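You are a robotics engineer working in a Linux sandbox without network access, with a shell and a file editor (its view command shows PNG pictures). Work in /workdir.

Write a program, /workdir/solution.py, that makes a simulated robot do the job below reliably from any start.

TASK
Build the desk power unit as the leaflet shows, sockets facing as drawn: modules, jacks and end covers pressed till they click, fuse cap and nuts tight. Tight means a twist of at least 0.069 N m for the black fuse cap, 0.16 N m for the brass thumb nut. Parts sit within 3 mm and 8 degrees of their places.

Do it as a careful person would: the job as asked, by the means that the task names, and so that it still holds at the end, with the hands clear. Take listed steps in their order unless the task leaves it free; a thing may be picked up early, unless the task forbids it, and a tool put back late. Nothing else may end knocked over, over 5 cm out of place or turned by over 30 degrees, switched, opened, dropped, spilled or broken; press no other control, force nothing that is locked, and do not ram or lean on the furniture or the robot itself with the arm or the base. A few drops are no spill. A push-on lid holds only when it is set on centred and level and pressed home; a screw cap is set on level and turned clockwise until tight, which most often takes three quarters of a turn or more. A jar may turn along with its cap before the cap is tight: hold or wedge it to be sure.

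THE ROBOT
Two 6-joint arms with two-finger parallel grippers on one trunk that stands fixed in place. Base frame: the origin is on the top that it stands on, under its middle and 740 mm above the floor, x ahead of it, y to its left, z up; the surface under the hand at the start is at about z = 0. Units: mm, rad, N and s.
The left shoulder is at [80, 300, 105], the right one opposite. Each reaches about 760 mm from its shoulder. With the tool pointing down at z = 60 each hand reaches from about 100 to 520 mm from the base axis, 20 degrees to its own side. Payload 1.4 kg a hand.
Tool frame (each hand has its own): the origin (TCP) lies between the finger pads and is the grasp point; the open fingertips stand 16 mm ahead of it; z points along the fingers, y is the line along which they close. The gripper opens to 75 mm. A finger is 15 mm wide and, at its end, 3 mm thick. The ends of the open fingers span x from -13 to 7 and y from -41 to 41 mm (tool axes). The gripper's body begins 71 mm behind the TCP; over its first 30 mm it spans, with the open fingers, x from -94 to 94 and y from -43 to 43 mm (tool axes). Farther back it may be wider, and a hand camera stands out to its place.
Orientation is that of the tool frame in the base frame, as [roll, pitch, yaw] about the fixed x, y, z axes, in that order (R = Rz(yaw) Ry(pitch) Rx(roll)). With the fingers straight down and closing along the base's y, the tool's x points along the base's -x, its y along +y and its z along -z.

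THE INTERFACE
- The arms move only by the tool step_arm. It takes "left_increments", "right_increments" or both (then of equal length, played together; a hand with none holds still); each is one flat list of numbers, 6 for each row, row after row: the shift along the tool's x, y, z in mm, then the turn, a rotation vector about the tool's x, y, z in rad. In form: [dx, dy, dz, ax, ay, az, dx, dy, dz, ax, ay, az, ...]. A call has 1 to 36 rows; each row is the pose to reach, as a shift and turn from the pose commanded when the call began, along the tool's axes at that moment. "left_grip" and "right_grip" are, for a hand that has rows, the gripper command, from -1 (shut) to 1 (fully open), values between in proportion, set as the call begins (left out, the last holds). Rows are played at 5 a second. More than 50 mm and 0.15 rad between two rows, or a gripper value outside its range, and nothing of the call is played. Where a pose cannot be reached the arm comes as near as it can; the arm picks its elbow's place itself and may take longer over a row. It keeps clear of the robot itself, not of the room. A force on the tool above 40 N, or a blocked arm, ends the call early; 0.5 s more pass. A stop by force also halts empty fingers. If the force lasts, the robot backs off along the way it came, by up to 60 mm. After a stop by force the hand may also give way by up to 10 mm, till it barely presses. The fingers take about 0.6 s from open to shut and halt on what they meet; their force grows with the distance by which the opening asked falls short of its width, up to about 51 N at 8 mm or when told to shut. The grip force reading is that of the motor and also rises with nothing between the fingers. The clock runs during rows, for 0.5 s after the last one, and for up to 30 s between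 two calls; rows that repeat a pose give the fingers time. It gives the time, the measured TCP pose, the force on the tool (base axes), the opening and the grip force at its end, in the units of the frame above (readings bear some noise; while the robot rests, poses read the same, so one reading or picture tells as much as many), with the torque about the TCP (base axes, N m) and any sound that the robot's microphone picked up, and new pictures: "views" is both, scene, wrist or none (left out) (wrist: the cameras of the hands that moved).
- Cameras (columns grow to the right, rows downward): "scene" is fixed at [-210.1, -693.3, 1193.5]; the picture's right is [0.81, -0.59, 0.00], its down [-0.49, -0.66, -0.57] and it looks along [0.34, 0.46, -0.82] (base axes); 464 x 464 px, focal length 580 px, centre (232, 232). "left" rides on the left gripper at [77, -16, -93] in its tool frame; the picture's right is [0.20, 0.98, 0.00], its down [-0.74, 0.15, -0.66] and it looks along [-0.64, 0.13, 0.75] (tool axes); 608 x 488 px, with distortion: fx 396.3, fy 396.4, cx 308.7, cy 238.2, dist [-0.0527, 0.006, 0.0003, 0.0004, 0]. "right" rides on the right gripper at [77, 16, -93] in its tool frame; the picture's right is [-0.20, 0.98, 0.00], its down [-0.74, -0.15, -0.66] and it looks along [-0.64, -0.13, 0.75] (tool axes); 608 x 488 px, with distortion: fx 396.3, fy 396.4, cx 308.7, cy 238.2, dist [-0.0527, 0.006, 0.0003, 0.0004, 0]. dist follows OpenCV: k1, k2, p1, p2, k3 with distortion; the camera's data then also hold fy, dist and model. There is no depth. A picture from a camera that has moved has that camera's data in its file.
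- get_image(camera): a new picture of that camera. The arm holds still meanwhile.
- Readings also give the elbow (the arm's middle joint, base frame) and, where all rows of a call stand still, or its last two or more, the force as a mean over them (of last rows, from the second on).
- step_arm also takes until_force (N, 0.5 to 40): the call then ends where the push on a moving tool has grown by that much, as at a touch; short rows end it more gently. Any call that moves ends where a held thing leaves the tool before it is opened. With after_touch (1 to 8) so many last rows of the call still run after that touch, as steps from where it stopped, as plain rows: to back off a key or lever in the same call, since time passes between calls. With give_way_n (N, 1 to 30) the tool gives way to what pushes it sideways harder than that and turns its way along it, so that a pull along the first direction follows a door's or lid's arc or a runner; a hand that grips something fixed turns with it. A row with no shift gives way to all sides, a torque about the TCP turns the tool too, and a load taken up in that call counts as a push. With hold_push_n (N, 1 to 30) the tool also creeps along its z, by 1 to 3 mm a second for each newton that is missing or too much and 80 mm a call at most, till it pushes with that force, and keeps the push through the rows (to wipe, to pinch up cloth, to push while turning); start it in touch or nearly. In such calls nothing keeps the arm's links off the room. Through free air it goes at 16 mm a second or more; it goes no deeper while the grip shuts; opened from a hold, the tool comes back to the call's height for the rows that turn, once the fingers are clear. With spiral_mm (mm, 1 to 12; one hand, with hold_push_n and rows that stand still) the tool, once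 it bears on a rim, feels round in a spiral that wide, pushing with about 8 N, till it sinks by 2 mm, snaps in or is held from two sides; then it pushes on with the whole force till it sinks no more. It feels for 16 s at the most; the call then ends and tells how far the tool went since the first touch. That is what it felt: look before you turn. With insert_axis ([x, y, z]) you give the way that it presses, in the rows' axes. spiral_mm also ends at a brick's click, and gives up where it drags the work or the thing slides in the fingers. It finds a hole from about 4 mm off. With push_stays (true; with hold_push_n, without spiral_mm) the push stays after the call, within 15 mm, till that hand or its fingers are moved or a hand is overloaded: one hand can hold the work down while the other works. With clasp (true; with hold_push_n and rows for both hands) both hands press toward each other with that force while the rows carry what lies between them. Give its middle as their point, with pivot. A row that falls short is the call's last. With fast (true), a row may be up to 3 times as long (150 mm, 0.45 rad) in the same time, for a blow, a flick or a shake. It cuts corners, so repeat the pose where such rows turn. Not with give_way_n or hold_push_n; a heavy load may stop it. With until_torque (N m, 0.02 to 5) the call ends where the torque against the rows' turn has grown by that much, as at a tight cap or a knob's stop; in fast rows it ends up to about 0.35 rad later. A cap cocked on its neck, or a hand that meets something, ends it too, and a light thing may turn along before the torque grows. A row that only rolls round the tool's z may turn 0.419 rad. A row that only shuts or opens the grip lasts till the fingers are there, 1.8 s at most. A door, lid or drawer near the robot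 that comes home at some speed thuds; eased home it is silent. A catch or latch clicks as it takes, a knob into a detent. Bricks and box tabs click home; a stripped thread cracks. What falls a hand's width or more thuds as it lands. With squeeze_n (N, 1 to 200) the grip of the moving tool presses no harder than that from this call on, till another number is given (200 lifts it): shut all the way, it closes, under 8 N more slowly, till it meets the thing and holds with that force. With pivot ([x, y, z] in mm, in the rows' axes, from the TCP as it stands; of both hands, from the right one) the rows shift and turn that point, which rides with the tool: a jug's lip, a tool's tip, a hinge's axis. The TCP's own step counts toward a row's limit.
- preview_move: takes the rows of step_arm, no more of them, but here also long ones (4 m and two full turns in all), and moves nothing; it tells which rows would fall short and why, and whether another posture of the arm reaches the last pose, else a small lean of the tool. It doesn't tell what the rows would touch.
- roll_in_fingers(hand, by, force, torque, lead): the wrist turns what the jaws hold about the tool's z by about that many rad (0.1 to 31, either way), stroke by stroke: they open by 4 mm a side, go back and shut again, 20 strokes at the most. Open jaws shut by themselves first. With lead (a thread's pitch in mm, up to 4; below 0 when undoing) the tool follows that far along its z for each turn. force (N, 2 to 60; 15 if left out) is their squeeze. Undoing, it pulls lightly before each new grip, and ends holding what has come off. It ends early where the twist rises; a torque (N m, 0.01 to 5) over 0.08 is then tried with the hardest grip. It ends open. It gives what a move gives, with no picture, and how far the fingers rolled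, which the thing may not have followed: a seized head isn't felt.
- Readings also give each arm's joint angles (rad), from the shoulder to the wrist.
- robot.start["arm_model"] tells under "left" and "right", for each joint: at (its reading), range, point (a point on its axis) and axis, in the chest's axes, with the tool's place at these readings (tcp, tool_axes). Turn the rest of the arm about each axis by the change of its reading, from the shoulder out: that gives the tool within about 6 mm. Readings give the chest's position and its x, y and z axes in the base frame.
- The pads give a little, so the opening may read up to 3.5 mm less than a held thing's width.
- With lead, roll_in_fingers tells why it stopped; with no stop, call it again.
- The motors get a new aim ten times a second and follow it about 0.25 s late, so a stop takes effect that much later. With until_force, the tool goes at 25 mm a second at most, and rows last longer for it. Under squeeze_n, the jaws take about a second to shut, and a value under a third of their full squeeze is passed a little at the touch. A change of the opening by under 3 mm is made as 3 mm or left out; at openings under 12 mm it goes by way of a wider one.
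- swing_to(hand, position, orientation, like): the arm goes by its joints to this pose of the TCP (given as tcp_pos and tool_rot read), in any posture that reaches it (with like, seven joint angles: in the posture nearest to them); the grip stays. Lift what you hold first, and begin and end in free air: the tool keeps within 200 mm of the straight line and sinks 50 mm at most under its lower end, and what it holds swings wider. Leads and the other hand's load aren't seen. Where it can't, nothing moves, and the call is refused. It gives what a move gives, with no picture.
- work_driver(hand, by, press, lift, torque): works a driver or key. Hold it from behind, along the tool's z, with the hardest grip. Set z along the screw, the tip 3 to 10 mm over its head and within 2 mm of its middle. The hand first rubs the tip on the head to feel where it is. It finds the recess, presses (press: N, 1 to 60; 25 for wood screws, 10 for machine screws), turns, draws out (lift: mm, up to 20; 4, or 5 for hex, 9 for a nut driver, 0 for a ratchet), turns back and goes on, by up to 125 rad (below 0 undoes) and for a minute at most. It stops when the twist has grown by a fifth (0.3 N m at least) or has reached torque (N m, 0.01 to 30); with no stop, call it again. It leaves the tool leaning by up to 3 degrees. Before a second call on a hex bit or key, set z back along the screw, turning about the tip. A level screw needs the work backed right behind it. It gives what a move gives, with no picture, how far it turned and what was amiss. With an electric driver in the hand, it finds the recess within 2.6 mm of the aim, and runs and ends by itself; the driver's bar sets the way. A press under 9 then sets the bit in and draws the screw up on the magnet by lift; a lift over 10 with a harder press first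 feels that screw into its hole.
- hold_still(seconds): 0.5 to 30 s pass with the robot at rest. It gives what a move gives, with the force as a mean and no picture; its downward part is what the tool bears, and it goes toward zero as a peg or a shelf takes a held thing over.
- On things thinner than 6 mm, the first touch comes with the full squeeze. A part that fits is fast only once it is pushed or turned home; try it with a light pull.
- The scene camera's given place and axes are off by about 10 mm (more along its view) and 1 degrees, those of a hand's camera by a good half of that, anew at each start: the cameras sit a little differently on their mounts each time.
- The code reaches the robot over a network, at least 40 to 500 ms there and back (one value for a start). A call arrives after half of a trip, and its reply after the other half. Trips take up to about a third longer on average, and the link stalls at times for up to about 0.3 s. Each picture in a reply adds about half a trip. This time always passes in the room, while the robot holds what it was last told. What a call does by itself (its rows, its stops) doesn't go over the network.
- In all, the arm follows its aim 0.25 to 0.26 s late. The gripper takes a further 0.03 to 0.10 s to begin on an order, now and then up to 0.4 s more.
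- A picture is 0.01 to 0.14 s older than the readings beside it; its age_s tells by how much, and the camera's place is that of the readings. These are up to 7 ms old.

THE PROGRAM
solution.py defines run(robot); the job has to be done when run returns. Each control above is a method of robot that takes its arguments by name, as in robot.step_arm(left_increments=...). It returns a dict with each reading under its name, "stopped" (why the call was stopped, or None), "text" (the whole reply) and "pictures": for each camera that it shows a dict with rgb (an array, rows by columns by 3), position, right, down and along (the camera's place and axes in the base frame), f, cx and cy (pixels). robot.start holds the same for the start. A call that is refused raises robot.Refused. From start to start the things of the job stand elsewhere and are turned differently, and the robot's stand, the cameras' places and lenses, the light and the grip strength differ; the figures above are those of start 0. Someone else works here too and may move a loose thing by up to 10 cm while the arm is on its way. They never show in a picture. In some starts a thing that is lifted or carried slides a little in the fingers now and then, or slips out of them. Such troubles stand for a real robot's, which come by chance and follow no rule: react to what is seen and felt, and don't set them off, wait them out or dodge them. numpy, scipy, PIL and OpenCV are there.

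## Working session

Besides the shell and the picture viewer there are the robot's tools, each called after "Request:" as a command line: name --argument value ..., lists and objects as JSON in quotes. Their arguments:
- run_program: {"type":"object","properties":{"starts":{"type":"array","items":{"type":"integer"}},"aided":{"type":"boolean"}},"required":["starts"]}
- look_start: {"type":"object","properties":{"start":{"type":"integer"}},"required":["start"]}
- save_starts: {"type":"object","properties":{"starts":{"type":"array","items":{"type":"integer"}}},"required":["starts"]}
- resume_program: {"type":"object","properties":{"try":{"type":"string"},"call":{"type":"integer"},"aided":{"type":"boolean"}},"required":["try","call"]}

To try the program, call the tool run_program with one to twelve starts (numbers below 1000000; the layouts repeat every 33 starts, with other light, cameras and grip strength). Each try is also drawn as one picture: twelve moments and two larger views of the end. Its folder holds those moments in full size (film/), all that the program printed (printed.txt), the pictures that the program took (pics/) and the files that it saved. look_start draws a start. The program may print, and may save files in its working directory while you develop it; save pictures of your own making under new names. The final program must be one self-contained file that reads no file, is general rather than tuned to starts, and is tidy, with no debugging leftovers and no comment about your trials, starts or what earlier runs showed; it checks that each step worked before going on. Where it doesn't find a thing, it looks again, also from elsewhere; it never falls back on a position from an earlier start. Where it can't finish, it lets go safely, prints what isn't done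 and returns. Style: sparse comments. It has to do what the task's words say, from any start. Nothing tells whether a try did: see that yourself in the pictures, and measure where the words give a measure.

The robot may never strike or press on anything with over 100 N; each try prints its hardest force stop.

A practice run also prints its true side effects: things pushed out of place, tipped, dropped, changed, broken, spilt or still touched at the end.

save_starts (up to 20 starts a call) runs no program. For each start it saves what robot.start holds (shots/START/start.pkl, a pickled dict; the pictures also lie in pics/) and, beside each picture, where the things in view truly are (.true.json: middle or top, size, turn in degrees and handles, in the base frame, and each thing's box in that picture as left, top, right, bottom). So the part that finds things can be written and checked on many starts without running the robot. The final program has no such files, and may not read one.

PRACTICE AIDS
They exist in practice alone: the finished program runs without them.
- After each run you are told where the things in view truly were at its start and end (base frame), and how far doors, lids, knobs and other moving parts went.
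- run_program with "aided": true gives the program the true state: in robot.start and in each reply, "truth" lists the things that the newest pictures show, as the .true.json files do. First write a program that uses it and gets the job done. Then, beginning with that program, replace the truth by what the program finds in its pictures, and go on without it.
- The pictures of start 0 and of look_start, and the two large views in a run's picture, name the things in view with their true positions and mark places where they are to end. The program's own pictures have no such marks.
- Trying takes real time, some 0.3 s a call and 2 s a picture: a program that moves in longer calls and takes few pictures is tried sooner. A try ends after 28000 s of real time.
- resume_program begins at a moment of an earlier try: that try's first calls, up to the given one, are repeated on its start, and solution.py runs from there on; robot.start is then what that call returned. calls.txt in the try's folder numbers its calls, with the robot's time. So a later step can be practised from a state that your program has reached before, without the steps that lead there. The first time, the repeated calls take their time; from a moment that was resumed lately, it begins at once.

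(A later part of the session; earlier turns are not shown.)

```bash
cd /workdir && cat src/60_world.py src/65_moves.py src/70_route.py
```

```text
# ---------------------------------------------------------------- the top and what is on it

ROOMY, SILL, WINDOW, LEAFLET_SLANT = 12., 45., (640., 90.), 0.52
LOOK_SLACK, UNIT_SLACK = np.array([2, 2, 2, 0.01, 0.01, 0.01]), np.array([1., 1, 0, 0, 0, 0.005])
SPOTS = grid(np.arange(-60, 720, 20), np.arange(-760, 761, 20), [0]).reshape(-1, 3)
SPOTS = SPOTS[np.min([norm((SPOTS - base)[:, :2]) for base in BASES.values()], 0) < 650]


def at_cells(image, points):
    row, column = np.moveaxis(np.clip(cells(points) + 0.5, 0, np.array(CELLS) - 1).astype(int), -1, 0)
    return image[row, column]


def sharpness(offsets):
    """How well a camera sees spots of the top that lie this way from it."""
    distance = norm(offsets)
    return np.clip((560 - distance) / 240, 0, 1) * np.clip((-offsets[..., 2] / distance - 0.45) / 0.3, 0, 1)


class World:
    """The free part of the top, the things lying on it and those that are built in."""

    def __init__(self):
        self.loose, self.built, self.stand = [], [], Body(STAND, np.eye(4))
        self.votes, self.seen = np.zeros(CELLS, np.float32), np.zeros(len(SPOTS))
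        self.unit_fit = 1.
        self.chart([])

    @property
    def bodies(self):
        return self.built + self.loose

    def lying(self, kind):
        return [b for b in self.loose if b.kind is kind]

    def short_of(self, kind):
        return kind.count - sum(b.kind is kind for b in self.bodies)

    def chart(self, views):
        """Adds views to the map. Whatever lies beyond the top's edge or hides it counts as a wall."""
        for view in views:
            labels = overhead(view, unexplained(view, self.bodies, 4), 0)
            self.votes += (labels == BARE) + 0.4 * (labels == SHADE) - 0.5 * (labels > SHADE)
        top = cv2.morphologyEx(np.uint8(self.votes > 0.3), cv2.MORPH_OPEN, disc(3))
        for points in [apply(body.pose, body.shape.points) for body in self.bodies] + STAND.shape.solids:
            fill(top, cells(points), 1)
        parts = cv2.connectedComponents(cv2.morphologyEx(top, cv2.MORPH_CLOSE, disc(18)))[1]
        whole = np.uint8(ndimage.binary_fill_holes(parts == np.argmax(np.bincount(parts.ravel(), minlength=2)[1:]) + 1))
        self.top, self.holes = cv2.erode(whole, disc(4)), cv2.morphologyEx(whole & ~top, cv2.MORPH_OPEN, disc(3))
        fill(whole, cells(square(345, 385, 0, x=85)), 1)
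        row = int((130 - CORNER[0]) / CELL)
        whole[:row] |= whole[row]
        self.far = CORNER[0] + CELL * np.flatnonzero(whole.sum(1) > 20)[-1]
        self.inside = CELL * np.subtract(*(cv2.distanceTransform(m, cv2.DIST_L2, 5) for m in (whole, 1 - whole)))

    def on_top(self, spot):
        return spot[0] > -60 and at_cells(self.top, spot)

    def note(self, view):
        self.seen += sharpness(SPOTS - view.eye) * (view.label_at(view.project(SPOTS), cv2.erode(view.labels, disc(12))) > 0)

    def doubt(self, spot):
        """Marks the surroundings of a spot as the first place to search."""
        self.seen = np.minimum(self.seen, np.interp(norm((SPOTS - spot)[:, :2]), (0, 150, 151), (-2.5, -1.5, 99)))

    def interest(self):
        """How much each spot is worth a look: little seen, next to things, unexplained or holding a doubtful thing."""
        weights = 0.2 ** self.seen * np.interp(at_cells(self.inside, SPOTS), (-120, 0), (0, 0.3))
        doubts = at_cells(cv2.dilate(self.holes, disc(15)), SPOTS) * any(self.short_of(k) > 0 for k in LOOSE)
        for body in self.loose:
            distance = norm(SPOTS - body.centre)
            weights += 0.03 ** self.seen * (distance < 130)
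            doubts[distance < 45] = body.kind in LOOSE and (body.merit < 1 / 520 or self.short_of(body.kind) < 0)
        return (weights + 5 * doubts * 0.6 ** self.seen) * (self.distance(SPOTS, [self.stand], 25) >= 25)

    def distance(self, points, bodies, limit):
        """How far each point is from the boxes round these bodies' solids."""
        distance = np.full(len(points), float(limit))
        for body in bodies:
            corners = apply(body.pose, body.shape.points)
            close = np.flatnonzero(np.abs(points[:, 1] - corners[:, 1].mean()) < body.shape.radius + limit)
            close = close[((points[close] > corners.min(0) - limit) & (points[close] < corners.max(0) + limit)).all(1)]
            local = apply(inv(body.pose), points[close])
            for solid in body.shape.solids if len(close) else ():
                beyond = np.maximum(solid.min(0) - local, local - solid.max(0))
                distance[close] = np.minimum(distance[close], outside(beyond))
        return distance

    def room(self, arm, q, width, ignore=(), parked=False):
        """For many joint readings, the arm's distance from all else. Beside it, a window frame may jut from the wall."""
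        points, radii = arm.spheres(q, width)
        if arm.held and arm.held not in ignore:
            tools, shape = arm.tools(q) @ arm.hold, arm.held.shape
            load = grid(*[np.linspace(a, b, int((b - a) / 25) + 2) for a, b in zip(shape.low, shape.high)]).reshape(-1, 3)
            points = np.concatenate([points, load @ tools[:, :3, :3].transpose(0, 2, 1) + tools[:, None, :3, 3]], 1)
            radii = np.r_[radii, np.zeros(len(load))]
        x, y, z = np.moveaxis(points, -1, 0)
        behind = np.clip(np.min([self.far - WINDOW[0] - x + radii, np.abs(y) - 300, z + radii - WINDOW[1]], 0) / 25, 0, 1)
        inside = at_cells(self.inside, points - np.clip(z, 0, 260)[..., None] * (LEAFLET_SLANT, 0, 0)) - SILL * behind
        room = 0.35 * (np.min([inside, self.far - x, x + 55 + np.maximum(z - 220, 0) * 3], 0) - radii)
        for bodies, chosen in (([b for b in self.bodies if b not in ignore], z - radii < 70 + ROOMY),
                               ([self.stand], (x < 160) & (radii < 45))):
            distance = self.distance(points[chosen], bodies, 44 + ROOMY) - np.broadcast_to(radii, room.shape)[chosen]
            room[chosen] = np.minimum(room[chosen], distance)
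        other = next(a for a in arm.rig.arms if a is not arm)
        theirs, sizes = other.spheres((other.solve(other.rest)[0] if parked else other.joints)[None], other.gap)
        own, their = ((r > 12) | (np.arange(len(r)) % 9 == 0) for r in (radii, sizes))
        gaps = cdist(points[:, own].reshape(-1, 3), theirs[0, their]) - sizes[their]
        bumps = [0.5 + norm((q - bump) * (15, 15, 12, 8, 8, 4)) for bump in arm.bumps]
        gaps = gaps.min(1).reshape(len(q), -1) - radii[own]
        return np.min([room.min(1), 0.3 * (gaps.min(1) - 40), (arm.leeway(q, width) + 6) / 4, *bumps], 0)

    def move_unit(self, at):
        carry = from_twist(to_twist(at @ inv(self.built[0].home)))
        for body in self.built:
            body.place(carry @ body.home)

    def locate(self, view):
        """Corrects a view, and with it the hand's pose, by the known things in it."""
        shown, nodes, tries = in_sight(view, self.bodies, 330), self.bodies + [view], []
        for node in nodes:
            node.place(node.pose)
        for reaches in (12, 6, 3), (4, 3):
            view.arm.anchor(view, LOOK_SLACK)
            drift = Unknown(6)
            for body in self.bodies:
                body.place(body.home)
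                if body in shown and body.kind is not HOUSING:
                    body.loosen(ON_TOP if body in self.loose else (0.3, 0.3, 0.15, 0, 0, 0.3 / body.shape.radius))
                if body in self.built:
                    body.free(adjoint(inv(body.home) @ self.built[0].home) * UNIT_SLACK, drift)
            traces = fit([(view, body) for body in shown], self.bodies, reaches)
            tries.append((support(traces), support([t for t in traces if t.body in self.built]),
                          LOOK_SLACK * view.terms[0][0].value, [node.pose for node in nodes]))
            if tries[-1][0] > 0.8:
                break
        _, self.unit_fit, slack, poses = max(tries, key=lambda found: found[0])
        view.arm.slack = view.arm.slack + slack
        if self.built:
            self.move_unit(poses[0])
        for node, at in zip(nodes, poses):
            if node not in self.built:
                node.place(at)

    def revise(self, views, kinds):
        """Forgets what the last of these views shows to be gone or shows much better, and takes in what is new."""
        view, sharper = views[-1], []
        whole = [blob for blob in blobs(view, view.labels) if blob.alone > 0.85] if views[1:] else []
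        for body in in_sight(view, [b for b in self.loose if b.kind is not FUSE], 450):
            gain, area = agreement(view, body, self.bodies)
            needed = body.merit * (0.7 if self.short_of(body.kind) < 0 else 1.4)
            if area > 150 and gain < 0.25 * area and view.label_at(view.project(body.centre)) != HIDDEN:
                self.loose.remove(body)
            elif body.kind is not FRAME and any(
                    blob.merit > needed and np.mean(view.cast(blob.pixels, [body])[3] == 0) > 0.15 for blob in whole):
                self.loose.remove(body)
                sharper.append(body)
        self.loose += discover([view], views, self.bodies, kinds, self.on_top)
        self.loose += [b for b in sharper if not any(overlap(b, other) or overlap(other, b) for other in self.loose)]
        for body in self.lying(COVER):
            orient(view, body, self.bodies)


# ---------------------------------------------------------------- moving and looking

CRUISE = 85.


class Mover:
    """Takes the hands about without touching anything, and keeps the world up to date from their pictures."""

    def __init__(self, robot):
        self.rig, self.world, self.dice = Rig(robot), World(), np.random.default_rng(0)

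    def play(self, arm, rows, gap=None, views=None, **options):
        for first in range(0, len(rows), 36):
            if views and first + 36 >= len(rows):
                options['views'] = views
            stopped = self.rig.step({arm: rows[first:first + 36]}, gap, **options)
            if stopped:
                raise Failed(stopped)

    def wait(self, arm, rows=1, gap=None, **options):
        self.play(arm, [arm.command] * rows, gap, **options)

    def lowest(self, arm, q):
        points, radii = arm.spheres(q, arm.gap)
        low = (points[..., 2] - radii).min(1)
        if arm.held:
            loads = arm.tools(q) @ arm.hold
            low = np.minimum(low, (loads[:, 2, :3] @ arm.held.shape.points.T).min(1) + loads[:, 2, 3])
        return low

    def way(self, arm, goal):
        """Joint readings from here to the goal: up, across and down."""
        ends = np.array([arm.joints, goal])
        up, down = (arm.solve(arm.raised(tool, CRUISE - low))[0] for tool, low in zip(arm.tools(ends), self.lowest(arm, ends)))
        need = min(self.world.room(arm, np.array([up, down]), arm.gap).min() - 0.5, ROOMY)
        ways, costs = [], []
        for spread in np.linspace(0, 1, 150):
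            shares = np.sort(self.dice.uniform(-0.3, 1.3, (2, 6)).clip(0, 1), 0) if spread else np.c_[[1 / 3, 2 / 3]]
            vias = up + (down - up) * shares + spread * self.dice.normal((0, -0.2, 0, 0, 0, 0), 0.35)
            way = np.vstack([np.linspace(a, b, 10) for a, b in itertools.pairwise([up, *vias.clip(*LIMITS * 0.98), down])])
            room = min(self.world.room(arm, way, arm.gap).min(), self.lowest(arm, way).min() - 55)
            if room >= min(need, 2):
                ways.append(way)
                costs.append(np.abs(np.diff(way, axis=0)).max(1).sum() + max(need - room, 0) / 2)
            if room >= need and (not spread or len(ways) > 5):
                break
        if not ways:
            raise Failed(f'the {arm.side} arm has no free way')
        return np.r_[np.linspace(ends[0], up, 4), ways[np.argmin(costs)], np.linspace(down, goal, 4)]

    def travel(self, arm, tool, gap=None, views=None):
        """Takes the hand to a pose. If it meets something, it backs off and keeps away from there in future."""
        arm.slack = np.zeros(6)
        way = self.way(arm, inverse(arm.side, arm.aim(tool))[0])
        rows = paced([arm.command, *forward(arm.side, way[1:])])
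        try:
            self.play(arm, rows + rows[-1:], gap, views)
            if apart(arm.read, arm.command, 100) > 16:
                raise Failed(f'the {arm.side} hand fell short')
        except Failed as trouble:
            if 'held thing' not in str(trouble):
                arm.bumps += [arm.joints, way[-1]]
                back = way[np.argmin(norm(way - arm.joints))::-1][:5]
                self.rig.step({arm: paced([arm.command, *forward(arm.side, back)])})
            raise
        finally:
            arm.trim(np.interp(apart(arm.read, arm.command, 100), (1, 4), (0.2, 1)))

    def park(self, arm):
        if not arm.parked:
            self.travel(arm, arm.rest)

    def picture(self, arm):
        if arm.side not in self.rig.reply['pictures']:
            self.wait(arm, views='wrist')
        view = arm.view()
        if arm.tone is not None:
            label(view, arm.tone)
        return view

    def outlooks(self, arm, spots, weights):
        """Free poses from which the hand sees these spots well, the best first, each after its worth."""
        q = self.dice.uniform((-1.6, -0.8, 0.9, 0.5, -1.1, -1.95), (1.6, 0.9, 2.4, 1.48, 1.1, 1.95), (5000, 6))
        eyes = arm.tools(q) @ arm.mount
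        good = np.flatnonzero((eyes[:, 2, 2] < -0.72) & (np.abs(eyes[:, 2, 3] - 300) < 90))
        good = good[self.lowest(arm, q[good]) > CRUISE]
        good = good[self.world.room(arm, q[good], 0) > 10][:300]
        worth = []
        for eye in eyes[good]:
            arm.blind.place(eye)
            worth.append(weights @ (sharpness(spots - eye[:3, 3]) * arm.blind.label_at(arm.blind.project(spots))))
        worth = worth / (1 + 0.08 * np.abs(q[good] - arm.joints).max(1))
        return [(worth[i], arm, arm.tools(q[good[i]])) for i in np.argsort(-worth)[:4]]

    def scout(self, weights, arms, least=0.):
        """Takes the picture that shows most of the weighted spots, if it is worth that much."""
        wanted = weights > 0.02 * weights.max()
        choices = [choice for arm in arms for choice in self.outlooks(arm, SPOTS[wanted], weights[wanted])]
        for worth, arm, tool in sorted(choices, key=lambda choice: -choice[0]):
            if worth < least:
                return None
            try:
                self.travel(arm, tool, 0, 'wrist')
                return self.picture(arm)
            except Failed as trouble:
                print('looking from elsewhere:', trouble)
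        raise Failed('no place to look from')

    def get_bearings(self):
        """Looks round from above the near part of the top, and learns the cameras' seats and the arms' errors."""
        rig, world, views = self.rig, self.world, []
        shots = {arm: [(rig.reply['pictures'][arm.side], arm.gap)] for arm in rig.arms}
        for gap in OPEN / 2, 0:
            rig.step({arm: [arm.read] * 4 for arm in rig.arms}, gap, views='wrist')
            for arm in rig.arms:
                shots[arm].append((rig.reply['pictures'][arm.side], arm.gap))
        for arm in rig.arms:
            arm.blind = View(shots[arm][0][0], arm.mount)
            fingers = [(shape, np.eye(4)) for shape in (FINGERS[-1].shape, FINGERS[1].shape, PALM)]
            arm.blind.labels = np.pad(~arm.blind.cover(fingers, 14)[14:-14, 14:-14], 14)
            self.park(arm)
        for arm in rig.arms:
            own, before = [], world.seen.copy()
            for _ in range(6):
                weights = 0.35 ** (world.seen - 0.7 * before) * np.interp(at_cells(world.inside, SPOTS), (-250, 0), (0.1, 1))
                own.append(self.scout(weights * (SPOTS[:, 0] > 60), [arm]))
                own[-1].labels = np.uint8(arm.blind.labels)
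                world.note(own[-1])
                shots[arm] = (shots[arm] + [(rig.reply['pictures'][arm.side], arm.gap)])[:5]
            self.park(arm)
            seat_camera(arm, shots[arm], own)
            arm.tone = top_tone(own)
            for view in own:
                label(view, arm.tone)
                arm.anchor(view, SLACK, learn=True)
            views += own
        match_blobs(views)
        for view in views:
            view.place(view.pose)
        world.built = [b for b in [find_long(HOUSING, views, [])] if b]
        frame = [b for b in [find_long(FRAME, views, world.built)] if b]
        for most, reaches in (1, (12, 6, 3)), (3, (6, 3)):
            world.chart(views)
            world.loose = frame + discover(views, views, world.built + frame, LOOSE, world.on_top, most)
            calibrate(views, world.bodies, reaches)
            world.votes[:] = 0
        world.chart(views)
        world.seen[:] = 0
        for view in views:
            world.note(view)
        return views

    def survey(self):
        world, views = self.world, self.get_bearings()
        for _ in range(16):
            view = self.scout(world.interest(), self.rig.arms, 0 if any(world.short_of(k) for k in LOOSE) else 25)
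            if not view:
                break
            views.append(view)
            world.locate(views[-1])
            world.chart(views[-1:])
            world.revise(views, LOOSE)
            world.note(views[-1])
        calibrate(views, world.bodies, (6, 3))
        world.votes[:] = 0
        world.chart(views)
        for view, body in itertools.product(views, world.lying(COVER)):
            orient(view, body, world.bodies)
        return views


# ---------------------------------------------------------------- choosing grasps

NEVER, TIPPING, NOTCH = 99., 0.25, 7.5 * DEG
NUDGES = grid((0, -4, 4, -9, 9, -15, 15, -22, 22), (0, -NOTCH / 3, NOTCH / 3), (0, -0.17, 0.17)).reshape(-1, 3)
SOLE = SPHERES[np.unique(np.argmax(Rotation.random(600, 0).apply(UP) @ SPHERES[:, :3].T + SPHERES[:, 3], 1))]


class Grasps:
    """All ways to hold a kind of part: tool poses in its frame with the fingertips just far enough over it."""

    def __init__(self, kind):
        shape, rows = kind.shape, []
        wide = shape.points[np.abs(shape.points[:, 1]) > shape.high[1] - 0.01, 2]
        low, high = np.r_[shape.low[:2], max(wide.min(), kind.grip)], np.r_[shape.high[:2], wide.max()]
        for axis, sign, angle in itertools.product(kind.axes, BOTH, np.arange(48) * NOTCH):
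            y = sign * np.eye(3)[axis]
            z = rot(y * angle) @ (np.eye(3)[0] if axis == 2 else -UP)
            centre = np.where(y, shape.centre, (low + high) / 2)
            entry = np.min((high - low) / 2 / (np.abs(z) + 1e-6))
            bite = np.clip(0.75 * entry, min(8.5, entry + 2), 13)
            at = pose(np.c_[np.cross(y, z), y, z], centre + (bite - entry - TIP) * z)
            rows += [(spin @ at, (shape.high - shape.low)[axis], max(min(2 * entry - 1, 22) - bite, 0) * (not kind.round))
                     for spin in (spins(12)[:6] if kind.round else [np.eye(4)])]
        self.poses, self.widths, self.deeper = (np.array(column) for column in zip(*rows))
        numbers = np.arange(len(rows)).reshape(2 * len(kind.axes), 48, -1)
        self.notches = np.array([0] if kind is FUSE else [0, -1, 1])
        self.akin = np.array([np.roll(numbers, notch, 1).ravel() for notch in self.notches]).T


def headroom(tools, widths):
    """How far the hand is above the top."""
    heights = tools[:, 2, :3] @ SOLE[:, :3].T + np.outer(tools[:, 2, 1] * widths / 2, SOLE[:, 4]) - SOLE[:, 3]
    return heights.min(1) + tools[:, 2, 3]


def strain(arm, tools, widths, world=None, ignore=()):
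    """How unwelcome each tool pose is, counted in set-downs; without a world only reach and the top count."""
    costs, widths = np.full(len(tools), NEVER, np.float32), np.broadcast_to(widths, len(tools))
    q, margin = arm.solve(tools)
    good = np.flatnonzero((margin > 0.02) & (np.abs(tools[:, 2, 1]) < 0.17) & (tools[:, 2, 0] < 0.66))
    margin = np.minimum(margin[good], arm.solve(shift(z=12) @ tools[good])[1] + 0.02)
    above = headroom(tools[good], widths[good])
    costs[good] = np.where((margin > 0.02) & (above > 0.8), np.interp(margin, (0.02, 0.08, 0.2), (1.5, 0.25, 0))
                           + np.interp(above, (0.8, 2, 4), (1.5, 0.15, 0)) + 0.3 * (1 - tools[good, 2, 2] ** 2), NEVER)
    good = np.flatnonzero(costs < NEVER)
    if world and len(good):
        room = world.room(arm, q[good], widths[good], ignore, parked=True)
        costs[good] += np.interp(room, (0, 0.5, 2.5, 5, ROOMY), (NEVER, 4, 0.6, 0.2, 0))
    return costs


class Route:
    """The cheapest chains of grasps and set-downs that bring a part to one of its goals."""

    def __init__(self, world, arms, body, goals, lean):
        self.world, self.arms, self.body, self.goals, self.lean = world, arms, body, goals, lean
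        self.grasps, kind = Grasps(body.kind), body.kind
        self.final = np.array([np.min([self.closing(arm, goal @ self.grasps.poses, self.grasps.widths) for goal in goals], 0)
                               for arm in arms])
        places, fees = [], []
        for (spot, room), rest in itertools.product(self.spots(), kind.rests):
            upright = abs(rest[2, 2]) > 0.9
            for yaw in spins(12)[:max(12 // len(kind.twins), 1) if upright else 12]:
                places.append(shift(*spot) @ yaw @ rest)
                fees.append(1 + 6 / room + 1.5 * (kind is FUSE)
                            + (rest[2, 2] < 0.9) * (2 if kind.round else 0.2 + 0.3 * (abs(rest[2, 0]) < 0.9)))
        self.places, self.fees, self.checked = np.array(places), np.float32(fees), np.zeros(len(places), bool)
        self.costs = np.array([self.at(place @ self.grasps.poses) for place in places])

    def spots(self):
        """Free spots of the top, well spread over the arms' reach, each with the room round the part."""
        world, found = self.world, []
        others = [b for b in world.bodies if b is not self.body] + [world.stand]
        room = np.minimum(world.distance(SPOTS + 3 * UP, others, 300), 0.6 * at_cells(world.inside, SPOTS))
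        room -= self.body.shape.radius
        reach = np.array([norm((SPOTS - base)[:, :2]) for base in BASES.values()])
        for count, off in [(8, reach.max(0) - 380)] + [(6, np.abs(r - 310) - 70) for r in reach]:
            worth = np.where((room > 10) & (at_cells(world.top, SPOTS) > 0) & (SPOTS[:, 0] > 110),
                             np.minimum(room, 70) - 0.5 * np.maximum(off, 0), -1e3)
            for _ in range(count):
                best = np.argmax(worth)
                found += [(SPOTS[best], room[best])] * int(worth[best] > -1e3)
                worth[norm(SPOTS - SPOTS[best]) < 65] = -1e3
        return found or [(np.zeros(3), 1e-3)]

    def closing(self, arm, tools, widths):
        lean = np.arccos(np.clip(-tools[:, 2, 2], -1, 1))
        costs = strain(arm, np.where((lean < 2.2 * self.lean)[:, None, None], tools, np.eye(4)), widths, self.world, [self.body])
        return costs + (lean / self.lean) ** 2

    def at(self, tools, world=None):
        """The strain of each arm with each grasp, given the tool poses that these come to."""
        costs = np.full((len(self.arms), len(tools)), NEVER, np.float32)
        level = (np.abs(tools[:, 2, 1]) < 0.17) & (tools[:, 2, 2] < -0.4)
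        costs[:, level] = [strain(arm, tools[level], self.grasps.widths[level], world, [self.body]) for arm in self.arms]
        return costs

    def solve(self, choose):
        """Calls `choose` with the cost to go from each place and from each grasp, till its whole chain is checked.

        A part may be set down tipped by one notch; it then rights itself.
        """
        akin, tipping = self.grasps.akin, TIPPING * np.abs(self.grasps.notches)
        while True:
            held = self.final
            for _ in range(4):
                onward = (self.costs + held).min((1, 2)) + self.fees + np.float32(0.25) * ~self.checked
                held = np.float32(np.minimum(self.final, ((self.costs + onward[:, None, None]).min(0)[:, akin] + tipping).min(2)))
            cost, choice, place, grasp = choose(onward, held)
            chain = []
            while len(chain) < 5:
                if place is not None:
                    chain.append(place)
                    grasp = np.unravel_index(np.argmin(self.costs[place] + held), held.shape)
                if self.final[grasp] <= held[grasp] + 1e-4:
                    break
                place = np.argmin((self.costs[:, grasp[0], akin[grasp[1]]] + tipping).min(1) + onward)
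            if cost >= NEVER:
                raise Failed(f'no hand can bring the {self.body.kind.name} to its place')
            if self.checked[chain].all():
                return cost, choice, chain
            for place in chain:
                if not self.checked[place]:
                    self.costs[place] = self.at(self.places[place] @ self.grasps.poses, self.world)
                    self.checked[place] = True

    def nudged(self, slide, tilt, skew):
        """The tool poses of all grasps, slid along the part, tilted and skewed, and the strain of each."""
        body, shape = self.body, self.body.shape
        tools = body.pose @ self.grasps.poses @ about((0, 0, TIP), turn(y=tilt))
        tools[:, :3, 3] += slide * np.cross(tools[:, :3, 1], UP)
        tips = (inv(body.pose) @ tools @ (-1, 0, TIP - 3, 1))[:, :3]
        off = (outside(np.abs(tips - shape.centre) - (shape.high - shape.centre)) > -3) | bool(slide and body.kind.round)
        tools = about(body.centre, turn(z=skew)) @ tools
        fee = 0.15 * abs(slide) + 6 * abs(tilt) + (2 if body.kind.round else 15) * abs(skew)
        return tools, self.at(tools, self.world) + NEVER * off + fee

    def first_grasp(self, used):
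        """The arm, the grasp and the width with which to take the part from where it lies; rather none used before."""
        def choose(_, held):
            grasp = np.unravel_index(np.argmin(here + held), held.shape)
            return (here + held)[grasp], grasp, None, grasp

        tools, ways = (np.array(column) for column in zip(*(self.nudged(*nudge) for nudge in NUDGES)))
        here = ways.min(0)
        for arm, grasp in used:
            here[self.arms.index(arm)] += np.exp(-(((self.grasps.poses - grasp)[:, :3, :3] * 2.5) ** 2).sum((1, 2)))
        self.cost, (a, g), self.chain = self.solve(choose)
        arm, width, grasp = self.arms[a], self.grasps.widths[g], inv(self.body.pose) @ tools[np.argmin(ways[:, a, g]), g]
        grasps = np.array([grasp @ shift(z=z) for z in np.arange(0, self.grasps.deeper[g] + 0.1)])
        costs = sum(strain(arm, place @ grasps, width, self.world, [self.body])
                    for place in [self.body.pose, *self.places[self.chain[:1]]])
        if not self.chain:
            costs += np.min([self.closing(arm, goal @ grasps, width) for goal in self.goals], 0)
        return arm, grasps[np.argmin(costs - 0.06 * np.arange(len(grasps)))], width

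    def tipped(self, hold, notch):
        """All places, with the part tipped about the line along which the fingers close."""
        shape = self.body.shape
        poses = self.places @ about(shape.centre, turn(*hold[1, :3] * notch * NOTCH))
        poses[:, 2, 3] = -(poses[:, 2, :3] @ shape.points.T).min(1)
        return poses

    def next_place(self, arm, width):
        """As this arm now holds the part: the number of its goal, or else where to set it down and how it will lie."""
        def choose(onward, _):
            for _ in range(300):
                best = np.unravel_index(np.argmin(there + onward), there.shape)
                if sure[best]:
                    break
                there[best] += strain(arm, tools[best][None], width, self.world, [self.body])[0] - bare[best]
                sure[best] = True
            best = np.unravel_index(np.argmin(there + onward + NEVER * ~sure), there.shape)
            return (there + onward)[best], best, best[1], None

        direct = self.closing(arm, self.goals @ inv(arm.hold), width)
        if direct.min() > 1.2:
            poses = np.array([self.tipped(arm.hold, notch) for notch in self.grasps.notches])
            tools = poses @ inv(arm.hold)
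            bare = np.array([strain(arm, row, width) for row in tools])
            there, sure = bare + TIPPING * np.abs(self.grasps.notches)[:, None], np.zeros(bare.shape, bool)
            try:
                cost, best, _ = self.solve(choose)
                if cost < direct.min() - 0.3:
                    return None, (poses[best], self.places[best[1]])
            except Failed:
                if direct.min() >= NEVER:
                    raise
        return np.argmin(direct), None
```

```bash
cd /workdir && cat src/75_hands.py src/80_job.py src/90_run.py
```

```text
# ---------------------------------------------------------------- taking and putting down

def slides(moves):
    """Moves of a part between the fingers: across them, along them and about their pads."""
    return [shift(x, 0, z) @ about((0, 0, 10), turn(y=swing)) for x, z, swing in np.reshape(moves, (-1, 3))]


# A held part has stayed, crept or slipped: where to begin its fit, its spread, the reaches and the score that will do.
SLIPS = [([np.eye(4)], (0.14, 0.4, 0.1, 0.004, 0.004, 0.004), (4, 3), 0.85),
         (slides(np.r_[np.eye(4, 3), -np.eye(3)] * (1.5, 1.5, 0.06)), (0.4, 0.4, 0.6, 0.008, 0.012, 0.008), (6, 3), 0.72),
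         (slides(grid((-4, 4), (-6, 0, 6, 12), np.arange(-5, 6) * 0.2)), (3, 0.4, 3, 0.008, 0.1, 0.008), (14, 7, 3), 0)]


def squared(kind, hold):
    """The hold as the fingers force it to be: the part midway between them and flat against them."""
    line = hold[:3, :3] @ unit(hold[1, :3] * (1, 1, 0) if kind.round else hold[1, :3].round())
    hold = about((0, 0, 10), turn(*np.cross(line, (0, 1, 0)))) @ hold
    return shift(y=-apply(hold, kind.shape.centre)[1]) @ hold


class Handler(Mover):
    """Finds parts, takes them and puts them down till a hand holds them as they are needed."""

    def __init__(self, robot):
        super().__init__(robot)
        self.width, self.origin, self.used, self.block_tries = 0., None, [], 3

    def glide(self, arm, *tools, stride=14., **options):
        """Goes straight through these true poses."""
        way = [arm.aim(between(a, b, share)) for a, b in itertools.pairwise((arm.tool, *tools)) for share in (0.5, 1)]
        rows = paced([arm.command] + way, stride)
        self.play(arm, rows + rows[-1:], **options)

    def settle(self, arm, tool, within):
        for _ in range(3):
            miss = apart(arm.tool, tool, arm.held.shape.radius if arm.held else 30)
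            if within < miss < 7 and abs(arm.reading('wrist_force')[2]) < 12:
                arm.trim()
                self.glide(arm, tool)

    def rise(self, arm, height, **options):
        self.glide(arm, arm.raised(arm.tool, min(height, 12)), arm.raised(arm.tool, height), **options)

    def make_way(self, arm):
        for other in self.rig.arms:
            if other is not arm:
                self.park(other)

    def look(self, arm):
        view = self.picture(arm)
        if arm.held:
            self.see_load(arm, view)
        self.world.locate(view)
        return view

    def check_grip(self, arm, body):
        if not max(self.width - 6.5, 2) < arm.gap < self.width + 3.5:
            raise Failed(f'the {body.kind.name} is not in the fingers as it should be')

    def see_load(self, arm, view):
        """Finds how the held part sits in the fingers, and hides it from the rest of the fitting."""
        body, tool, tries = arm.held, arm.tool, []
        self.check_grip(arm, body)
        for starts, spread, reaches, enough in SLIPS:
            for slide in starts:
                body.place(tool @ slide @ squared(body.kind, arm.hold))
                body.loosen(spread, tool[:3, :3])
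                score = support(fit([(view, body)], self.world.bodies, reaches))
                doubt = bool(tries) * np.interp(apart(tool @ arm.hold, body.pose), (0, 4, 30), (0.07, 0.11, 0.15))
                tries.append((score - doubt, inv(tool) @ body.pose))
            if max(score for score, _ in tries) > enough:
                break
        body.score, hold = max(tries, key=lambda pair: pair[0])
        if body.score < 0.3:
            raise Failed(f'the {body.kind.name} has shifted in the fingers')
        body.place(tool @ hold)
        if body.kind in HOLLOW:
            orient(view, body, [])
        arm.hold = inv(tool) @ body.pose
        view.hand.append((body.shape, inv(view.pose) @ body.pose))
        view.labels[view.cover([(body.shape, body.pose)], 5)] = HIDDEN

    def inspect(self, body, view):
        """Takes a close look at a lying part. Returns whether it is what and where it was believed to be."""
        def belief(score, guess):
            if guess is body:
                return score + (0.25 if body.kind in HOLLOW else 0.04)
            return score - surplus(guess, world.bodies)

        world, before, centre = self.world, body.pose, body.centre
        world.loose.remove(body)
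        scene, guesses = near(world.bodies, centre, 150), [body]
        if body.kind in LOOSE:
            guesses += [Body(body.kind, about(centre, spin) @ before) for spin in spins(4)[1:]]
            guesses += [guess for blob in blobs(view, unexplained(view, scene))
                        if blob.alone > 0.7 and norm(blob.spot - centre) < 30 for guess in likely(blob, LOOSE)]
        score, best = max(compare(guesses, [view], scene, (12, 6, 3)), key=lambda pair: belief(*pair), default=(0, None))
        if best:
            best.merit, best.score = 1., score
            world.loose.append(best)
            if best.kind in HOLLOW:
                orient(view, best, scene)
        else:
            world.doubt(centre)
        return best is body and apart(before, body.pose) < 8

    def search(self, views, kind):
        """Takes one more picture in search of a part."""
        world = self.world
        if len(views) > 22:
            raise Failed(f'the {kind.name} is nowhere to be seen')
        if len(views) % 10 == 0:
            world.seen = np.minimum(world.seen, 0)
        views.append(self.scout(world.interest(), self.rig.arms))
        world.locate(views[-1])
        world.note(views[-1])

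    def find_group(self, group):
        """Searches for a long thing and what is joined to it, till it has been seen from end to end."""
        views, kind = [], group[0].kind
        while True:
            self.search(views, kind)
            rough = find_long(kind, views, self.world.bodies)
            if rough:
                ends = apply(rough.pose, np.outer(BOTH, (kind.shape.high[0] + 25, 0, 0)))
                unseen = [end for end in ends if not any(view.label_at(view.project(end)) for view in views)]
                for end in unseen:
                    self.world.doubt(end)
                if len(views) > (7 if unseen else 2) and fit_group(group, rough.pose, views, self.world.bodies) > 0.4:
                    return group

    def find(self, kind):
        world, views = self.world, []
        if kind is FUSE and self.block_tries and not world.lying(FUSE):
            self.block_tries -= 1
            fuse = Body(FUSE, self.find(BLOCK).pose @ shift(z=5.2))
            world.loose.append(fuse)
        if kind is FRAME and not world.lying(FRAME):
            world.loose += self.find_group([Body(FRAME, np.eye(4))])
        while not world.lying(kind):
            self.search(views, kind)
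            world.revise(views, LOOSE + [FUSE] * (kind is FUSE))
        return max(world.lying(kind), key=lambda body: (body.merit == 1, body.score))

    def take(self, arm, body, grasp, width):
        self.make_way(arm)
        self.width, self.origin = width, body.pose @ grasp
        self.used.append((arm, grasp))
        self.travel(arm, arm.raised(body.pose @ grasp, 42), width + 2 * SPARE, 'wrist')
        view = self.look(arm)
        unchanged = self.inspect(body, view)
        self.world.revise([view], LOOSE)
        tool = body.pose @ grasp
        if not unchanged or body not in self.world.loose or self.world.room(arm, arm.solve(tool[None])[0], width, [body]) < -2:
            return False
        self.glide(arm, arm.raised(tool, 22), tool, stride=10, until_force=20)
        self.settle(arm, tool, 1.2)
        if apart(arm.tool, tool) > 3.5:
            raise Failed(f'the {arm.side} hand does not get down to the {body.kind.name}')
        self.wait(arm, 5, 0, squeeze_n=15 if body.kind is FUSE else 45 if body.kind in MODULES else 30)
        self.check_grip(arm, body)
        self.world.loose.remove(body)
        self.block_tries *= body.kind is not FUSE
        arm.held, arm.hold = body, squared(body.kind, inv(arm.tool) @ body.pose)
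        self.rise(arm, 45, views='wrist')
        self.see_load(arm, self.picture(arm))
        return True

    def let_go(self, arm):
        body, arm.held = arm.held, None
        body.place(arm.tool @ arm.hold)
        self.play(arm, [arm.read] * 2, self.width + 2 * SPARE)
        return body

    def put(self, arm, tipped, place):
        """Sets the held part down, unless it has slid in the fingers or the place has been taken."""
        planned = tipped @ inv(arm.hold)
        self.travel(arm, arm.raised(planned, 40), views='wrist')
        self.world.revise([self.look(arm)], LOOSE)
        tool = tipped @ inv(arm.hold)
        if apart(planned, tool) > 6 or self.world.room(arm, arm.solve(tool[None])[0], self.width) < -1:
            return
        self.glide(arm, arm.raised(tool, 12), shift(z=0.3) @ tool, stride=8)
        body = self.let_go(arm)
        body.place(shift(*(body.centre - apply(place, body.shape.centre))[:2]) @ place)
        self.world.loose.append(body)
        self.rise(arm, 45)

    def fetch(self, kind, goals, lean):
        """Returns the arm that holds the part ready for one of the goals, and the number of that goal."""
        for _ in range(12):
            arm = next((arm for arm in self.rig.arms if arm.held), None)
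            route = Route(self.world, self.rig.arms, arm.held if arm else self.find(kind), goals, lean)
            if not arm:
                try:
                    arm, grasp, width = route.first_grasp(self.used)
                except Failed:
                    self.world.loose.remove(route.body)
                    self.world.doubt(route.body.centre)
                    raise
                if not self.take(arm, route.body, grasp, width):
                    continue
            goal, stop = route.next_place(arm, self.width)
            if not stop:
                return arm, goal
            self.put(arm, *stop)
        raise Failed(f'the {kind.name} could not be taken as it is needed')

    def unload(self, arm):
        """Takes what the hand holds back to where it lay, and sets it down by feel."""
        self.travel(arm, arm.raised(self.origin, 35))
        self.rig.step({arm: paced([arm.command, arm.aim(self.origin)], 4)}, until_force=12)
        self.world.doubt(self.let_go(arm).centre)
        self.rise(arm, 45)

    def recover(self, keep):
        """Lifts the hands clear after a mishap. With `keep`, a part that is still seen in the fingers stays there."""
        for arm in self.rig.arms:
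            if arm.held and arm.gap < 2:
                self.world.doubt(arm.tool[:3, 3])
                arm.held = None
            low = self.lowest(arm, arm.joints[None])[0]
            if low < CRUISE - 5:
                self.play(arm, [arm.read] * 2, None if arm.held else arm.gap + 8)
                self.rise(arm, CRUISE - low)
                arm.command = arm.read
            if arm.held and keep:
                with contextlib.suppress(Failed):
                    self.see_load(arm, self.picture(arm))
                    continue
            if arm.held:
                self.unload(arm)

    def persist(self, action, *arguments, tries=12):
        for attempt in range(tries):
            try:
                if attempt:
                    self.recover(keep=attempt % 3 > 0)
                return action(*arguments)
            except Failed as trouble:
                if attempt == tries - 1:
                    raise
                print('trying again:', trouble)


# ---------------------------------------------------------------- the job

class Step:
    """A part's seat on its host, the heights over it at which the part enters and catches, and how it is made fast."""

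    def __init__(self, kind, host, x, z, entry, catch=0., torque=0.):
        self.kind, self.host, self.seat, self.entry, self.catch, self.torque = kind, host, shift(x, 0, z), entry, catch, torque
        self.lean = (8 if torque else 20) * DEG
        self.inside, self.sunk = max(entry - 8, catch), entry - {NUT: 1.1, CAP: 1.75}.get(kind, 3.5)
        self.proud = entry + 5 if torque else entry - 0.5 if catch else 5
        self.wall = (RIM + FASCIA - TONGUE_TOP) * (kind is COVER)


STEPS = ([Step(kind, HOUSING, x, FLOOR, RIM - FLOOR, 10 if kind is DATA else 5.5)
          for kind, x in zip(MODULES, (WALLS[:-1] + WALLS[1:]) / 2)]
         + [Step(kind, DATA, x, TOP - 20, 20, 6) for kind, x in zip(JACKS, PORTS.values())]
         + [Step(FUSE, HOLDER, 0, 20.7, 25.3), Step(CAP, HOLDER, 0, TOP, 6.2, 4.3, torque=0.069),
            Step(FRAME, HOUSING, 0, RIM, STUD_TOP - RIM)]
         + [Step(NUT, HOUSING, s * STUD_X, RIM + FASCIA, 8.3, 5.5, torque=0.16) for s in BOTH]
         + [Step(COVER, HOUSING, s * TONGUE_X, FLOOR, TONGUE_TOP - FLOOR, 6) for s in BOTH])
TAPS = np.array([(0, 0), (1, 0), (-1, 0), (0, 0), (0.5, 1), (0.5, -1), (-0.5, 1), (-0.5, -1)])
CLOCKWISE = np.array([turn(z=-angle) for angle in np.arange(0, 720, 4) * DEG])


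class Builder(Handler):
    """Guides the parts into their places and makes them fast."""

    def __init__(self, robot):
        super().__init__(robot)
        self.lost, self.needed_fit, self.presses = False, 0., 0

    def host(self, step):
        return next(body for body in self.world.built if body.kind is step.host)

    def seat(self, step, height=0.):
        return self.host(step).pose @ step.seat @ shift(z=height)

    def find_housing(self):
        """Looks for the housing afresh, with all that is built into it."""
        world, unit = self.world, self.world.built
        for body, x in itertools.product(unit[:1], (-170, 0, 170)):
            world.doubt(apply(body.pose, (x, 0, 0)))
        world.built = []
        try:
            unit = self.find_group(unit or [Body(HOUSING, np.eye(4))])
        finally:
            world.built = unit
        self.lost = False

    def check_housing(self):
        self.lost = self.world.unit_fit < self.needed_fit
        if self.lost:
            self.needed_fit *= 0.8
            raise Failed('the housing is not where it was')

    def sight(self, arm, step):
        """Looks at the held part and its host. Returns where the part is, as seen from its seat."""
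        view, host = self.look(arm), self.host(step)
        self.check_housing()
        if host.kind is not HOUSING:
            host.loosen((0.3, 0.3, 0, 0, 0, 0.005))
            fit([(view, host)], self.world.bodies, (3,))
            host.place(host.pose)
        return (inv(self.seat(step)) @ arm.tool @ arm.hold)[:3, 3]

    def has_entered(self, arm, step):
        spot = self.sight(arm, step)
        return spot[2] < step.sunk and norm(spot[:2]) < 3

    def wobble(self, arm, step, twins):
        """Turns a cap or nut to and fro on the rim and circles it meanwhile, so that it drops onto the thread."""
        tools = self.seat(step, step.entry - 2) @ twins @ inv(arm.hold)
        rows = [arm.aim(shift(radius * np.cos(k), radius * np.sin(k)) @ tools[min(2 * abs((k + 8) % 16 - 8), len(tools) - 1)])
                for k, radius in enumerate(np.interp(range(33), (0, 25, 32), (0.5, 2.5, 0)))]
        self.play(arm, paced([arm.command] + rows))

    def bites(self, arm, step, twins):
        """Gives a cap or nut its first turn. Returns whether it is then seen on the thread; if not, it is turned back."""
        if not self.has_entered(arm, step):
            self.wobble(arm, step, twins)
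        tools = self.seat(step, step.catch - 0.5) @ twins @ inv(arm.hold)
        with contextlib.suppress(Failed):
            self.twist(arm, tools, 0.1)
            if self.has_entered(arm, step):
                return True
        self.turn_back(arm, tools)
        return False

    def guide(self, arm, step, twins):
        """Lines the held part up and lowers it, from slightly different places till it is seen to enter."""
        def tool(height):
            berth = 0.2 * np.sign(step.seat[0, 3]) * np.clip(height - step.entry, 0, step.wall) + 0.4 * (step.kind in MODULES)
            return self.seat(step, height) @ shift(tap[0] + berth, tap[1]) @ twins[0] @ inv(arm.hold)

        def sinks(height):
            self.glide(arm, tool(height), stride=2)
            return (arm.tool - tool(height))[2, 3] < 2 or arm.reading('wrist_force')[2] < 10 + 1.5 * attempt

        def lowest():
            heights = np.arange(step.catch, step.inside + 1)
            room = self.world.room(arm, arm.solve(np.array([tool(h) for h in heights]))[0], self.width, [arm.held])
            return heights[np.argmax(np.minimum(room, 1.5))]

        def enters():
            if step.torque:
                sinks(step.catch - 1)
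                return self.bites(arm, step, twins)
            return sinks(step.entry - 4.5) and sinks(step.inside) and self.has_entered(arm, step) and sinks(lowest())

        tap = TAPS[0]
        self.travel(arm, arm.raised(tool(step.entry + step.wall), 16), views='wrist')
        self.sight(arm, step)
        for attempt, tap in enumerate(TAPS * (0.7 if step.kind.round else 1.3)):
            for _ in range(3):
                if strain(arm, tool(step.inside)[None], self.width) >= NEVER or tool(0)[2, 2] > -np.cos(2.5 * step.lean):
                    raise Failed(f'the {step.kind.name} hangs askew')
                self.glide(arm, tool(step.entry + 3), stride=6, views='wrist')
                self.sight(arm, step)
                if apart(arm.tool, tool(step.entry + 3), step.kind.shape.radius) < 1.5:
                    break
                arm.trim()
            self.glide(arm, tool(step.entry + 1.5))
            self.settle(arm, tool(step.entry + 1.5), 0.5 + step.kind.shape.radius / 200)
            if enters():
                break
            self.glide(arm, tool(step.entry + 9), views='wrist')
            self.sight(arm, step)
        else:
            raise Failed(f'the {step.kind.name} does not go in')

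    def height(self, arm, step):
        """How far the newest part stands above its seat, by sight. If it has left its place, it counts as loose again."""
        world, view, body = self.world, self.picture(arm), self.world.built.pop()
        view.hand.append((body.shape, inv(view.pose) @ body.pose))
        world.locate(view)
        view.hand.pop()
        world.built.append(body)
        self.check_housing()
        seat = self.seated(body, step)
        starts = [shift(z=z) @ seat for z in np.arange(0, step.entry + 3, 3)]
        fit_best(view, body, world.bodies, starts, (0.4, 0.4, 3, 0.02, 0.02, 0.02), (6, 3))
        height = apply(body.pose - seat, body.shape.centre)[2]
        body.place(shift(z=height) @ seat)
        if not self.rig.clicks and (body.score < 0.45 or height > step.proud):
            starts = [start @ turn(*tilt) for start in starts[::-2][:3] for tilt in [(0, 0, 0), *circle(0.3, 0, n=4)]]
            fit_best(view, body, world.bodies, starts, (3, 3, 3, 0.2, 0.2, 0.1), (14, 7, 3))
            world.loose.append(world.built.pop())
            raise Failed(f'the {step.kind.name} is not in its place')
        return height

    def seated(self, body, step):
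        return min(self.seat(step) @ step.kind.twins, key=lambda at: apart(at, body.pose))

    def set_in(self, step):
        """Brings a part into its place and lets go of it."""
        twins = step.kind.twins[::1 + step.kind.round]
        arm, goal = self.fetch(step.kind, self.seat(step, step.inside) @ twins, step.lean)
        twins = self.arc(arm, step, step.catch, inv(arm.hold), arm.held) if step.torque else twins[goal:]
        self.rig.clicks = 0
        self.guide(arm, step, twins)
        self.world.built.append(self.let_go(arm))
        self.rise(arm, 25, views='wrist')
        self.height(arm, step)

    def press(self, step, body):
        """Pushes a part home with the fingertips."""
        gap, top = 10 if body.kind in JACKS else 37, min(body.shape.high[2], TOP)
        tips = np.array([spin @ pose(DOWN, top * UP) @ turn(y=lean) @ shift(-1, 0, -TIP)
                         for spin in spins(2) for lean in np.arange(-30, 21, 5) * DEG])
        costs = np.array([strain(arm, body.pose @ tips, gap, self.world, self.world.built) + arm.parked
                          for arm in self.rig.arms]) + 30 * (1 + tips[:, 2, 2])
        side, best = np.unravel_index(np.argmin(costs), costs.shape)
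        arm, tip = self.rig.arms[side], tips[best]
        if apart(arm.tool, body.pose @ tip, 60) > 50:
            self.make_way(arm)
            self.travel(arm, shift(z=15) @ body.pose @ tip, gap, 'wrist')
            self.height(arm, step)
        self.glide(arm, shift(z=10) @ body.pose @ tip, shift(z=2) @ body.pose @ tip, stride=6, gap=gap)
        axis = -arm.tool[2, :3]
        for _ in range(3):
            self.wait(arm, 12, hold_push_n=30, insert_axis=axis.tolist())
            if self.rig.clicks:
                break
        arm.command = arm.command @ shift(*axis * ((inv(arm.command) @ arm.read)[:3, 3] @ axis + 14))
        self.glide(arm, shift(z=16) @ body.pose @ tip, views='wrist')
        arm.command = arm.command @ shift(*axis * ((inv(arm.command) @ arm.read)[:3, 3] @ axis))
        self.presses += 1
        if self.height(arm, step) > (3 if self.rig.clicks else 0.7) or not self.rig.clicks and self.presses < 3:
            raise Failed(f'the {step.kind.name} has not clicked home')

    def arc(self, arm, step, height, grasp, body):
        """The longest run of clockwise turns through which this arm can take the part."""
        tools = self.seat(step, height) @ CLOCKWISE @ grasp
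        good = strain(arm, tools, self.width + 2 * SPARE, self.world, [body]) < 3
        good[1:] &= np.abs(np.diff(arm.solve(tools)[0][:, 5])) < 0.3
        runs = ndimage.label(good)[0]
        if not runs.any():
            raise Failed(f'the {arm.side} hand cannot turn the {step.kind.name}')
        return CLOCKWISE[runs == np.argmax(np.bincount(runs)[1:]) + 1][:62]

    def twist(self, arm, tools, torque):
        """Turns what the fingers hold through these poses. Returns whether it met that torque.

        The wrist springs back at such a stop, so it then goes a little further and stays wound up.
        """
        rows = [arm.aim(shift(z=-1) @ tool) for tool in tools[nearest(tools, arm.tool):]]
        stopped = self.rig.step({arm: paced([arm.command] + rows[:max(len(rows) - 4, 1)])[:36]}, until_torque=torque)
        if stopped and 'torque' not in stopped:
            raise Failed(stopped)
        if stopped:
            here = nearest(rows, arm.read)
            self.play(arm, paced([arm.command] + rows[here:here + 5]))
        return bool(stopped)

    def turn_back(self, arm, tools):
        rows = paced([arm.command] + [arm.aim(tool) for tool in tools[nearest(tools, arm.tool)::-1]])
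        self.play(arm, rows + rows[-1:], views='wrist')

    def screw(self, step, body):
        """Turns a cap or nut down stroke by stroke, till it holds against half as much again as is asked."""
        grasp, arcs = pose(DOWN, (body.shape.high[2] - 8.5 + TIP) * UP) @ shift(1), {}
        for arm in self.rig.arms:
            with contextlib.suppress(Failed):
                arcs[arm] = len(self.arc(arm, step, 0, grasp, body)) - 10 * arm.parked
        arm = max(arcs, key=arcs.get, default=arm)
        height, squeeze, snug = (body.pose - self.seat(step))[2, 3], 12 + 150 * step.torque, False
        self.make_way(arm)
        start = self.seat(step, height) @ self.arc(arm, step, height, grasp, body)[0] @ grasp
        self.travel(arm, shift(z=14) @ start, self.width + 2 * SPARE, 'wrist')
        for _ in range(30):
            height = np.clip(self.height(arm, step), 0, step.entry)
            tools = self.seat(step, height) @ self.arc(arm, step, height, grasp, body)[:14 if snug else None] @ grasp
            self.glide(arm, tools[0], stride=8)
            self.wait(arm, 4, 0, squeeze_n=squeeze)
            self.check_grip(arm, body)
            tight = self.twist(arm, tools, 1.5 * step.torque if snug else 0.1)
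            self.wait(arm, 3, self.width + 2 * SPARE)
            arm.trim()
            if tight and snug and height < 1.5:
                return self.rise(arm, 30)
            squeeze, snug = squeeze + 6 * (snug and not tight), tight
            self.turn_back(arm, shift(z=5) @ tools)
        raise Failed(f'the {step.kind.name} does not get tight')

    def build_in(self, step):
        """Does whatever is still missing of a step."""
        world = self.world
        if (self.lost or not world.built) and not any(arm.held for arm in self.rig.arms):
            self.find_housing()
        if len(world.built) < STEPS.index(step) + 2:
            self.set_in(step)
        body = world.built[-1]
        if step.catch:
            (self.screw if step.torque else self.press)(step, body)
        body.place(self.seated(body, step))

    def install(self, step):
        self.used, self.needed_fit, self.presses = [], 0.55, 0
        self.persist(self.build_in, step)

    def withdraw(self):
        for arm in self.rig.arms * 2:
            with contextlib.suppress(Failed):
                self.recover(keep=False)
            with contextlib.suppress(Failed):
                self.park(arm)


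def run(robot):
    builder, to_do = Builder(robot), list(STEPS)
    try:
        builder.survey()
        while to_do:
            builder.install(to_do[0])
            to_do.pop(0)
    except Failed as trouble:
        print('giving up:', trouble)
    finally:
        builder.withdraw()
        print('not done: ' + ', '.join(step.kind.name for step in to_do) if to_do else 'the unit is built')
```

```bash
cd /workdir && sed -n '1,/^#### STEP 0/p' runs/029_start251/trace.txt | cut -c1-170 | tail -45
```

```text
  3 travel l [257. 302. 121.] miss [-2.8  1.5  1.2]
  4 travel r [ 257. -299.  121.] miss [-2.5  1.4  0.9]
  5 travel l [247.  47. 184.] miss [ 3.8 -1.7 -1.3]
  6 travel l [350. 291. 137.] miss [0.8 0.4 0.4]
  7 travel l [242.   8. 209.] miss [-1.3 -1.  -2.1]
  8 travel l [ 131. -124.  180.] miss [-0.6  1.4 -0.9]
  9 travel l [319. 137. 144.] miss [-0.3 -0.2 -1.1]
  10 travel l [368. -83. 166.] miss [ 2.1 -0.3  2.6]
  11 travel l [258. 302. 117.] miss [-1.9  1.6 -3.5]
  12 travel r [127.  26. 162.] miss [ 0.7 -2.4 -1.2]
  13 travel r [ 309. -130.  204.] miss [ 0.9  0.9 -1.5]
  14 travel r [ 334. -322.  111.] miss [ 0.4 -0.1 -0.9]
  15 travel r [ 313. -177.  149.] miss [ 0.  -0.1  0.4]
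  16 travel r [ 384. -285.  188.] miss [ 0.   1.  -1.3]
  17 travel r [266.  51. 172.] miss [1.7 0.5 1.4]
  18 travel r [ 261. -301.  121.] miss [ 0.8 -1.1  0.6]
  19 travel l [393. 278. 180.] miss [-0.2 -1.3  1.7]
  19 REVISE +end cover[431. 505.  19.]
  20 travel l [425. 487. 125.] miss [0.5 1.4 2.6]
  20 REVISE -end cover[431. 505.  19.] +end cover[431. 505.  19.] +end cover[430. 592.   9.]
  21 travel l [292. 332. 145.] miss [ 0.8 -1.  -0.1]
  22 travel l [269. 393. 177.] miss [ 0.  -1.1 -0.5]
  22 REVISE +charger module[335. 576.  20.]
  23 travel l [213. 537. 178.] miss [-0.9  0.4  1.7]
  24 travel l [202. 575. 143.] miss [-1.1 -0.2  0.3]
  24 REVISE -charger module[335. 575.  20.] +charger module[335. 575.  20.]
  25 travel r [ 531. -208.  183.] miss [-1.  -1.6 -1.4]
  26 travel r [ 91. 189. 176.] miss [-0.1  3.8  1.7]
  27 travel r [ 269. -216.  137.] miss [5.6 0.3 0.5]
  27 REVISE -thumb nut[ 324. -179.    7.] -fuse cap[ 392. -185.   10.] -fuse cap[  78. -123.   10.] +thumb nut[ 324. -179.    7.] +fuse cap[ 392. -185.   10.]
  28 travel l [226. 443. 145.] miss [1.3 0.9 1.4]
  28 REVISE -white socket[325. 481.  20.] +white socket[153. 431.  20.] +white socket[325. 481.  20.]
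  29 travel l [170. 187. 142.] miss [3.3 0.5 0.2]
  30 travel r [ 512. -193.  205.] miss [-2.  -1.8 -2.2]
  32 travel l [466. 443. 141.] miss [ 0.1 -1.5 -0.2]
  33 travel r [ 81. 165. 183.] miss [ 1.4 -1.2 -1.6]
  34 travel r [ 65.  71. 183.] miss [-1.5 -0.7 -1.2]
  35 travel r [ 99. 204. 220.] miss [ 1.1 -1.5  0.9]
views 28
short [('fuse module', 1), ('thumb nut', -1)]
== checkpoint 35 survey t=144.7 cpu=31 mem=175
#### STEP 0 switch module
```

```bash
cd /workdir && ls runs/029_start251 | head -30; cat runs/029_start251/printed.txt | tail -30 | cut -c1-200
```

```text
calls.txt
ck_321.pkl
ck_342.pkl
ck_35.pkl
ck_362.pkl
ck_383.pkl
ck_405.pkl
ck_426.pkl
ck_447.pkl
ck_487.pkl
ck_532.pkl
ck_563.pkl
ck_596.pkl
ck_637.pkl
ck_65.pkl
ck_664.pkl
ck_714.pkl
ck_729.pkl
ck_853.pkl
ck_922.pkl
ck_943.pkl
ck_985.pkl
film
film.png
log.pkl
pics
printed.txt
solution.py
trace.txt
v037.jpg
```

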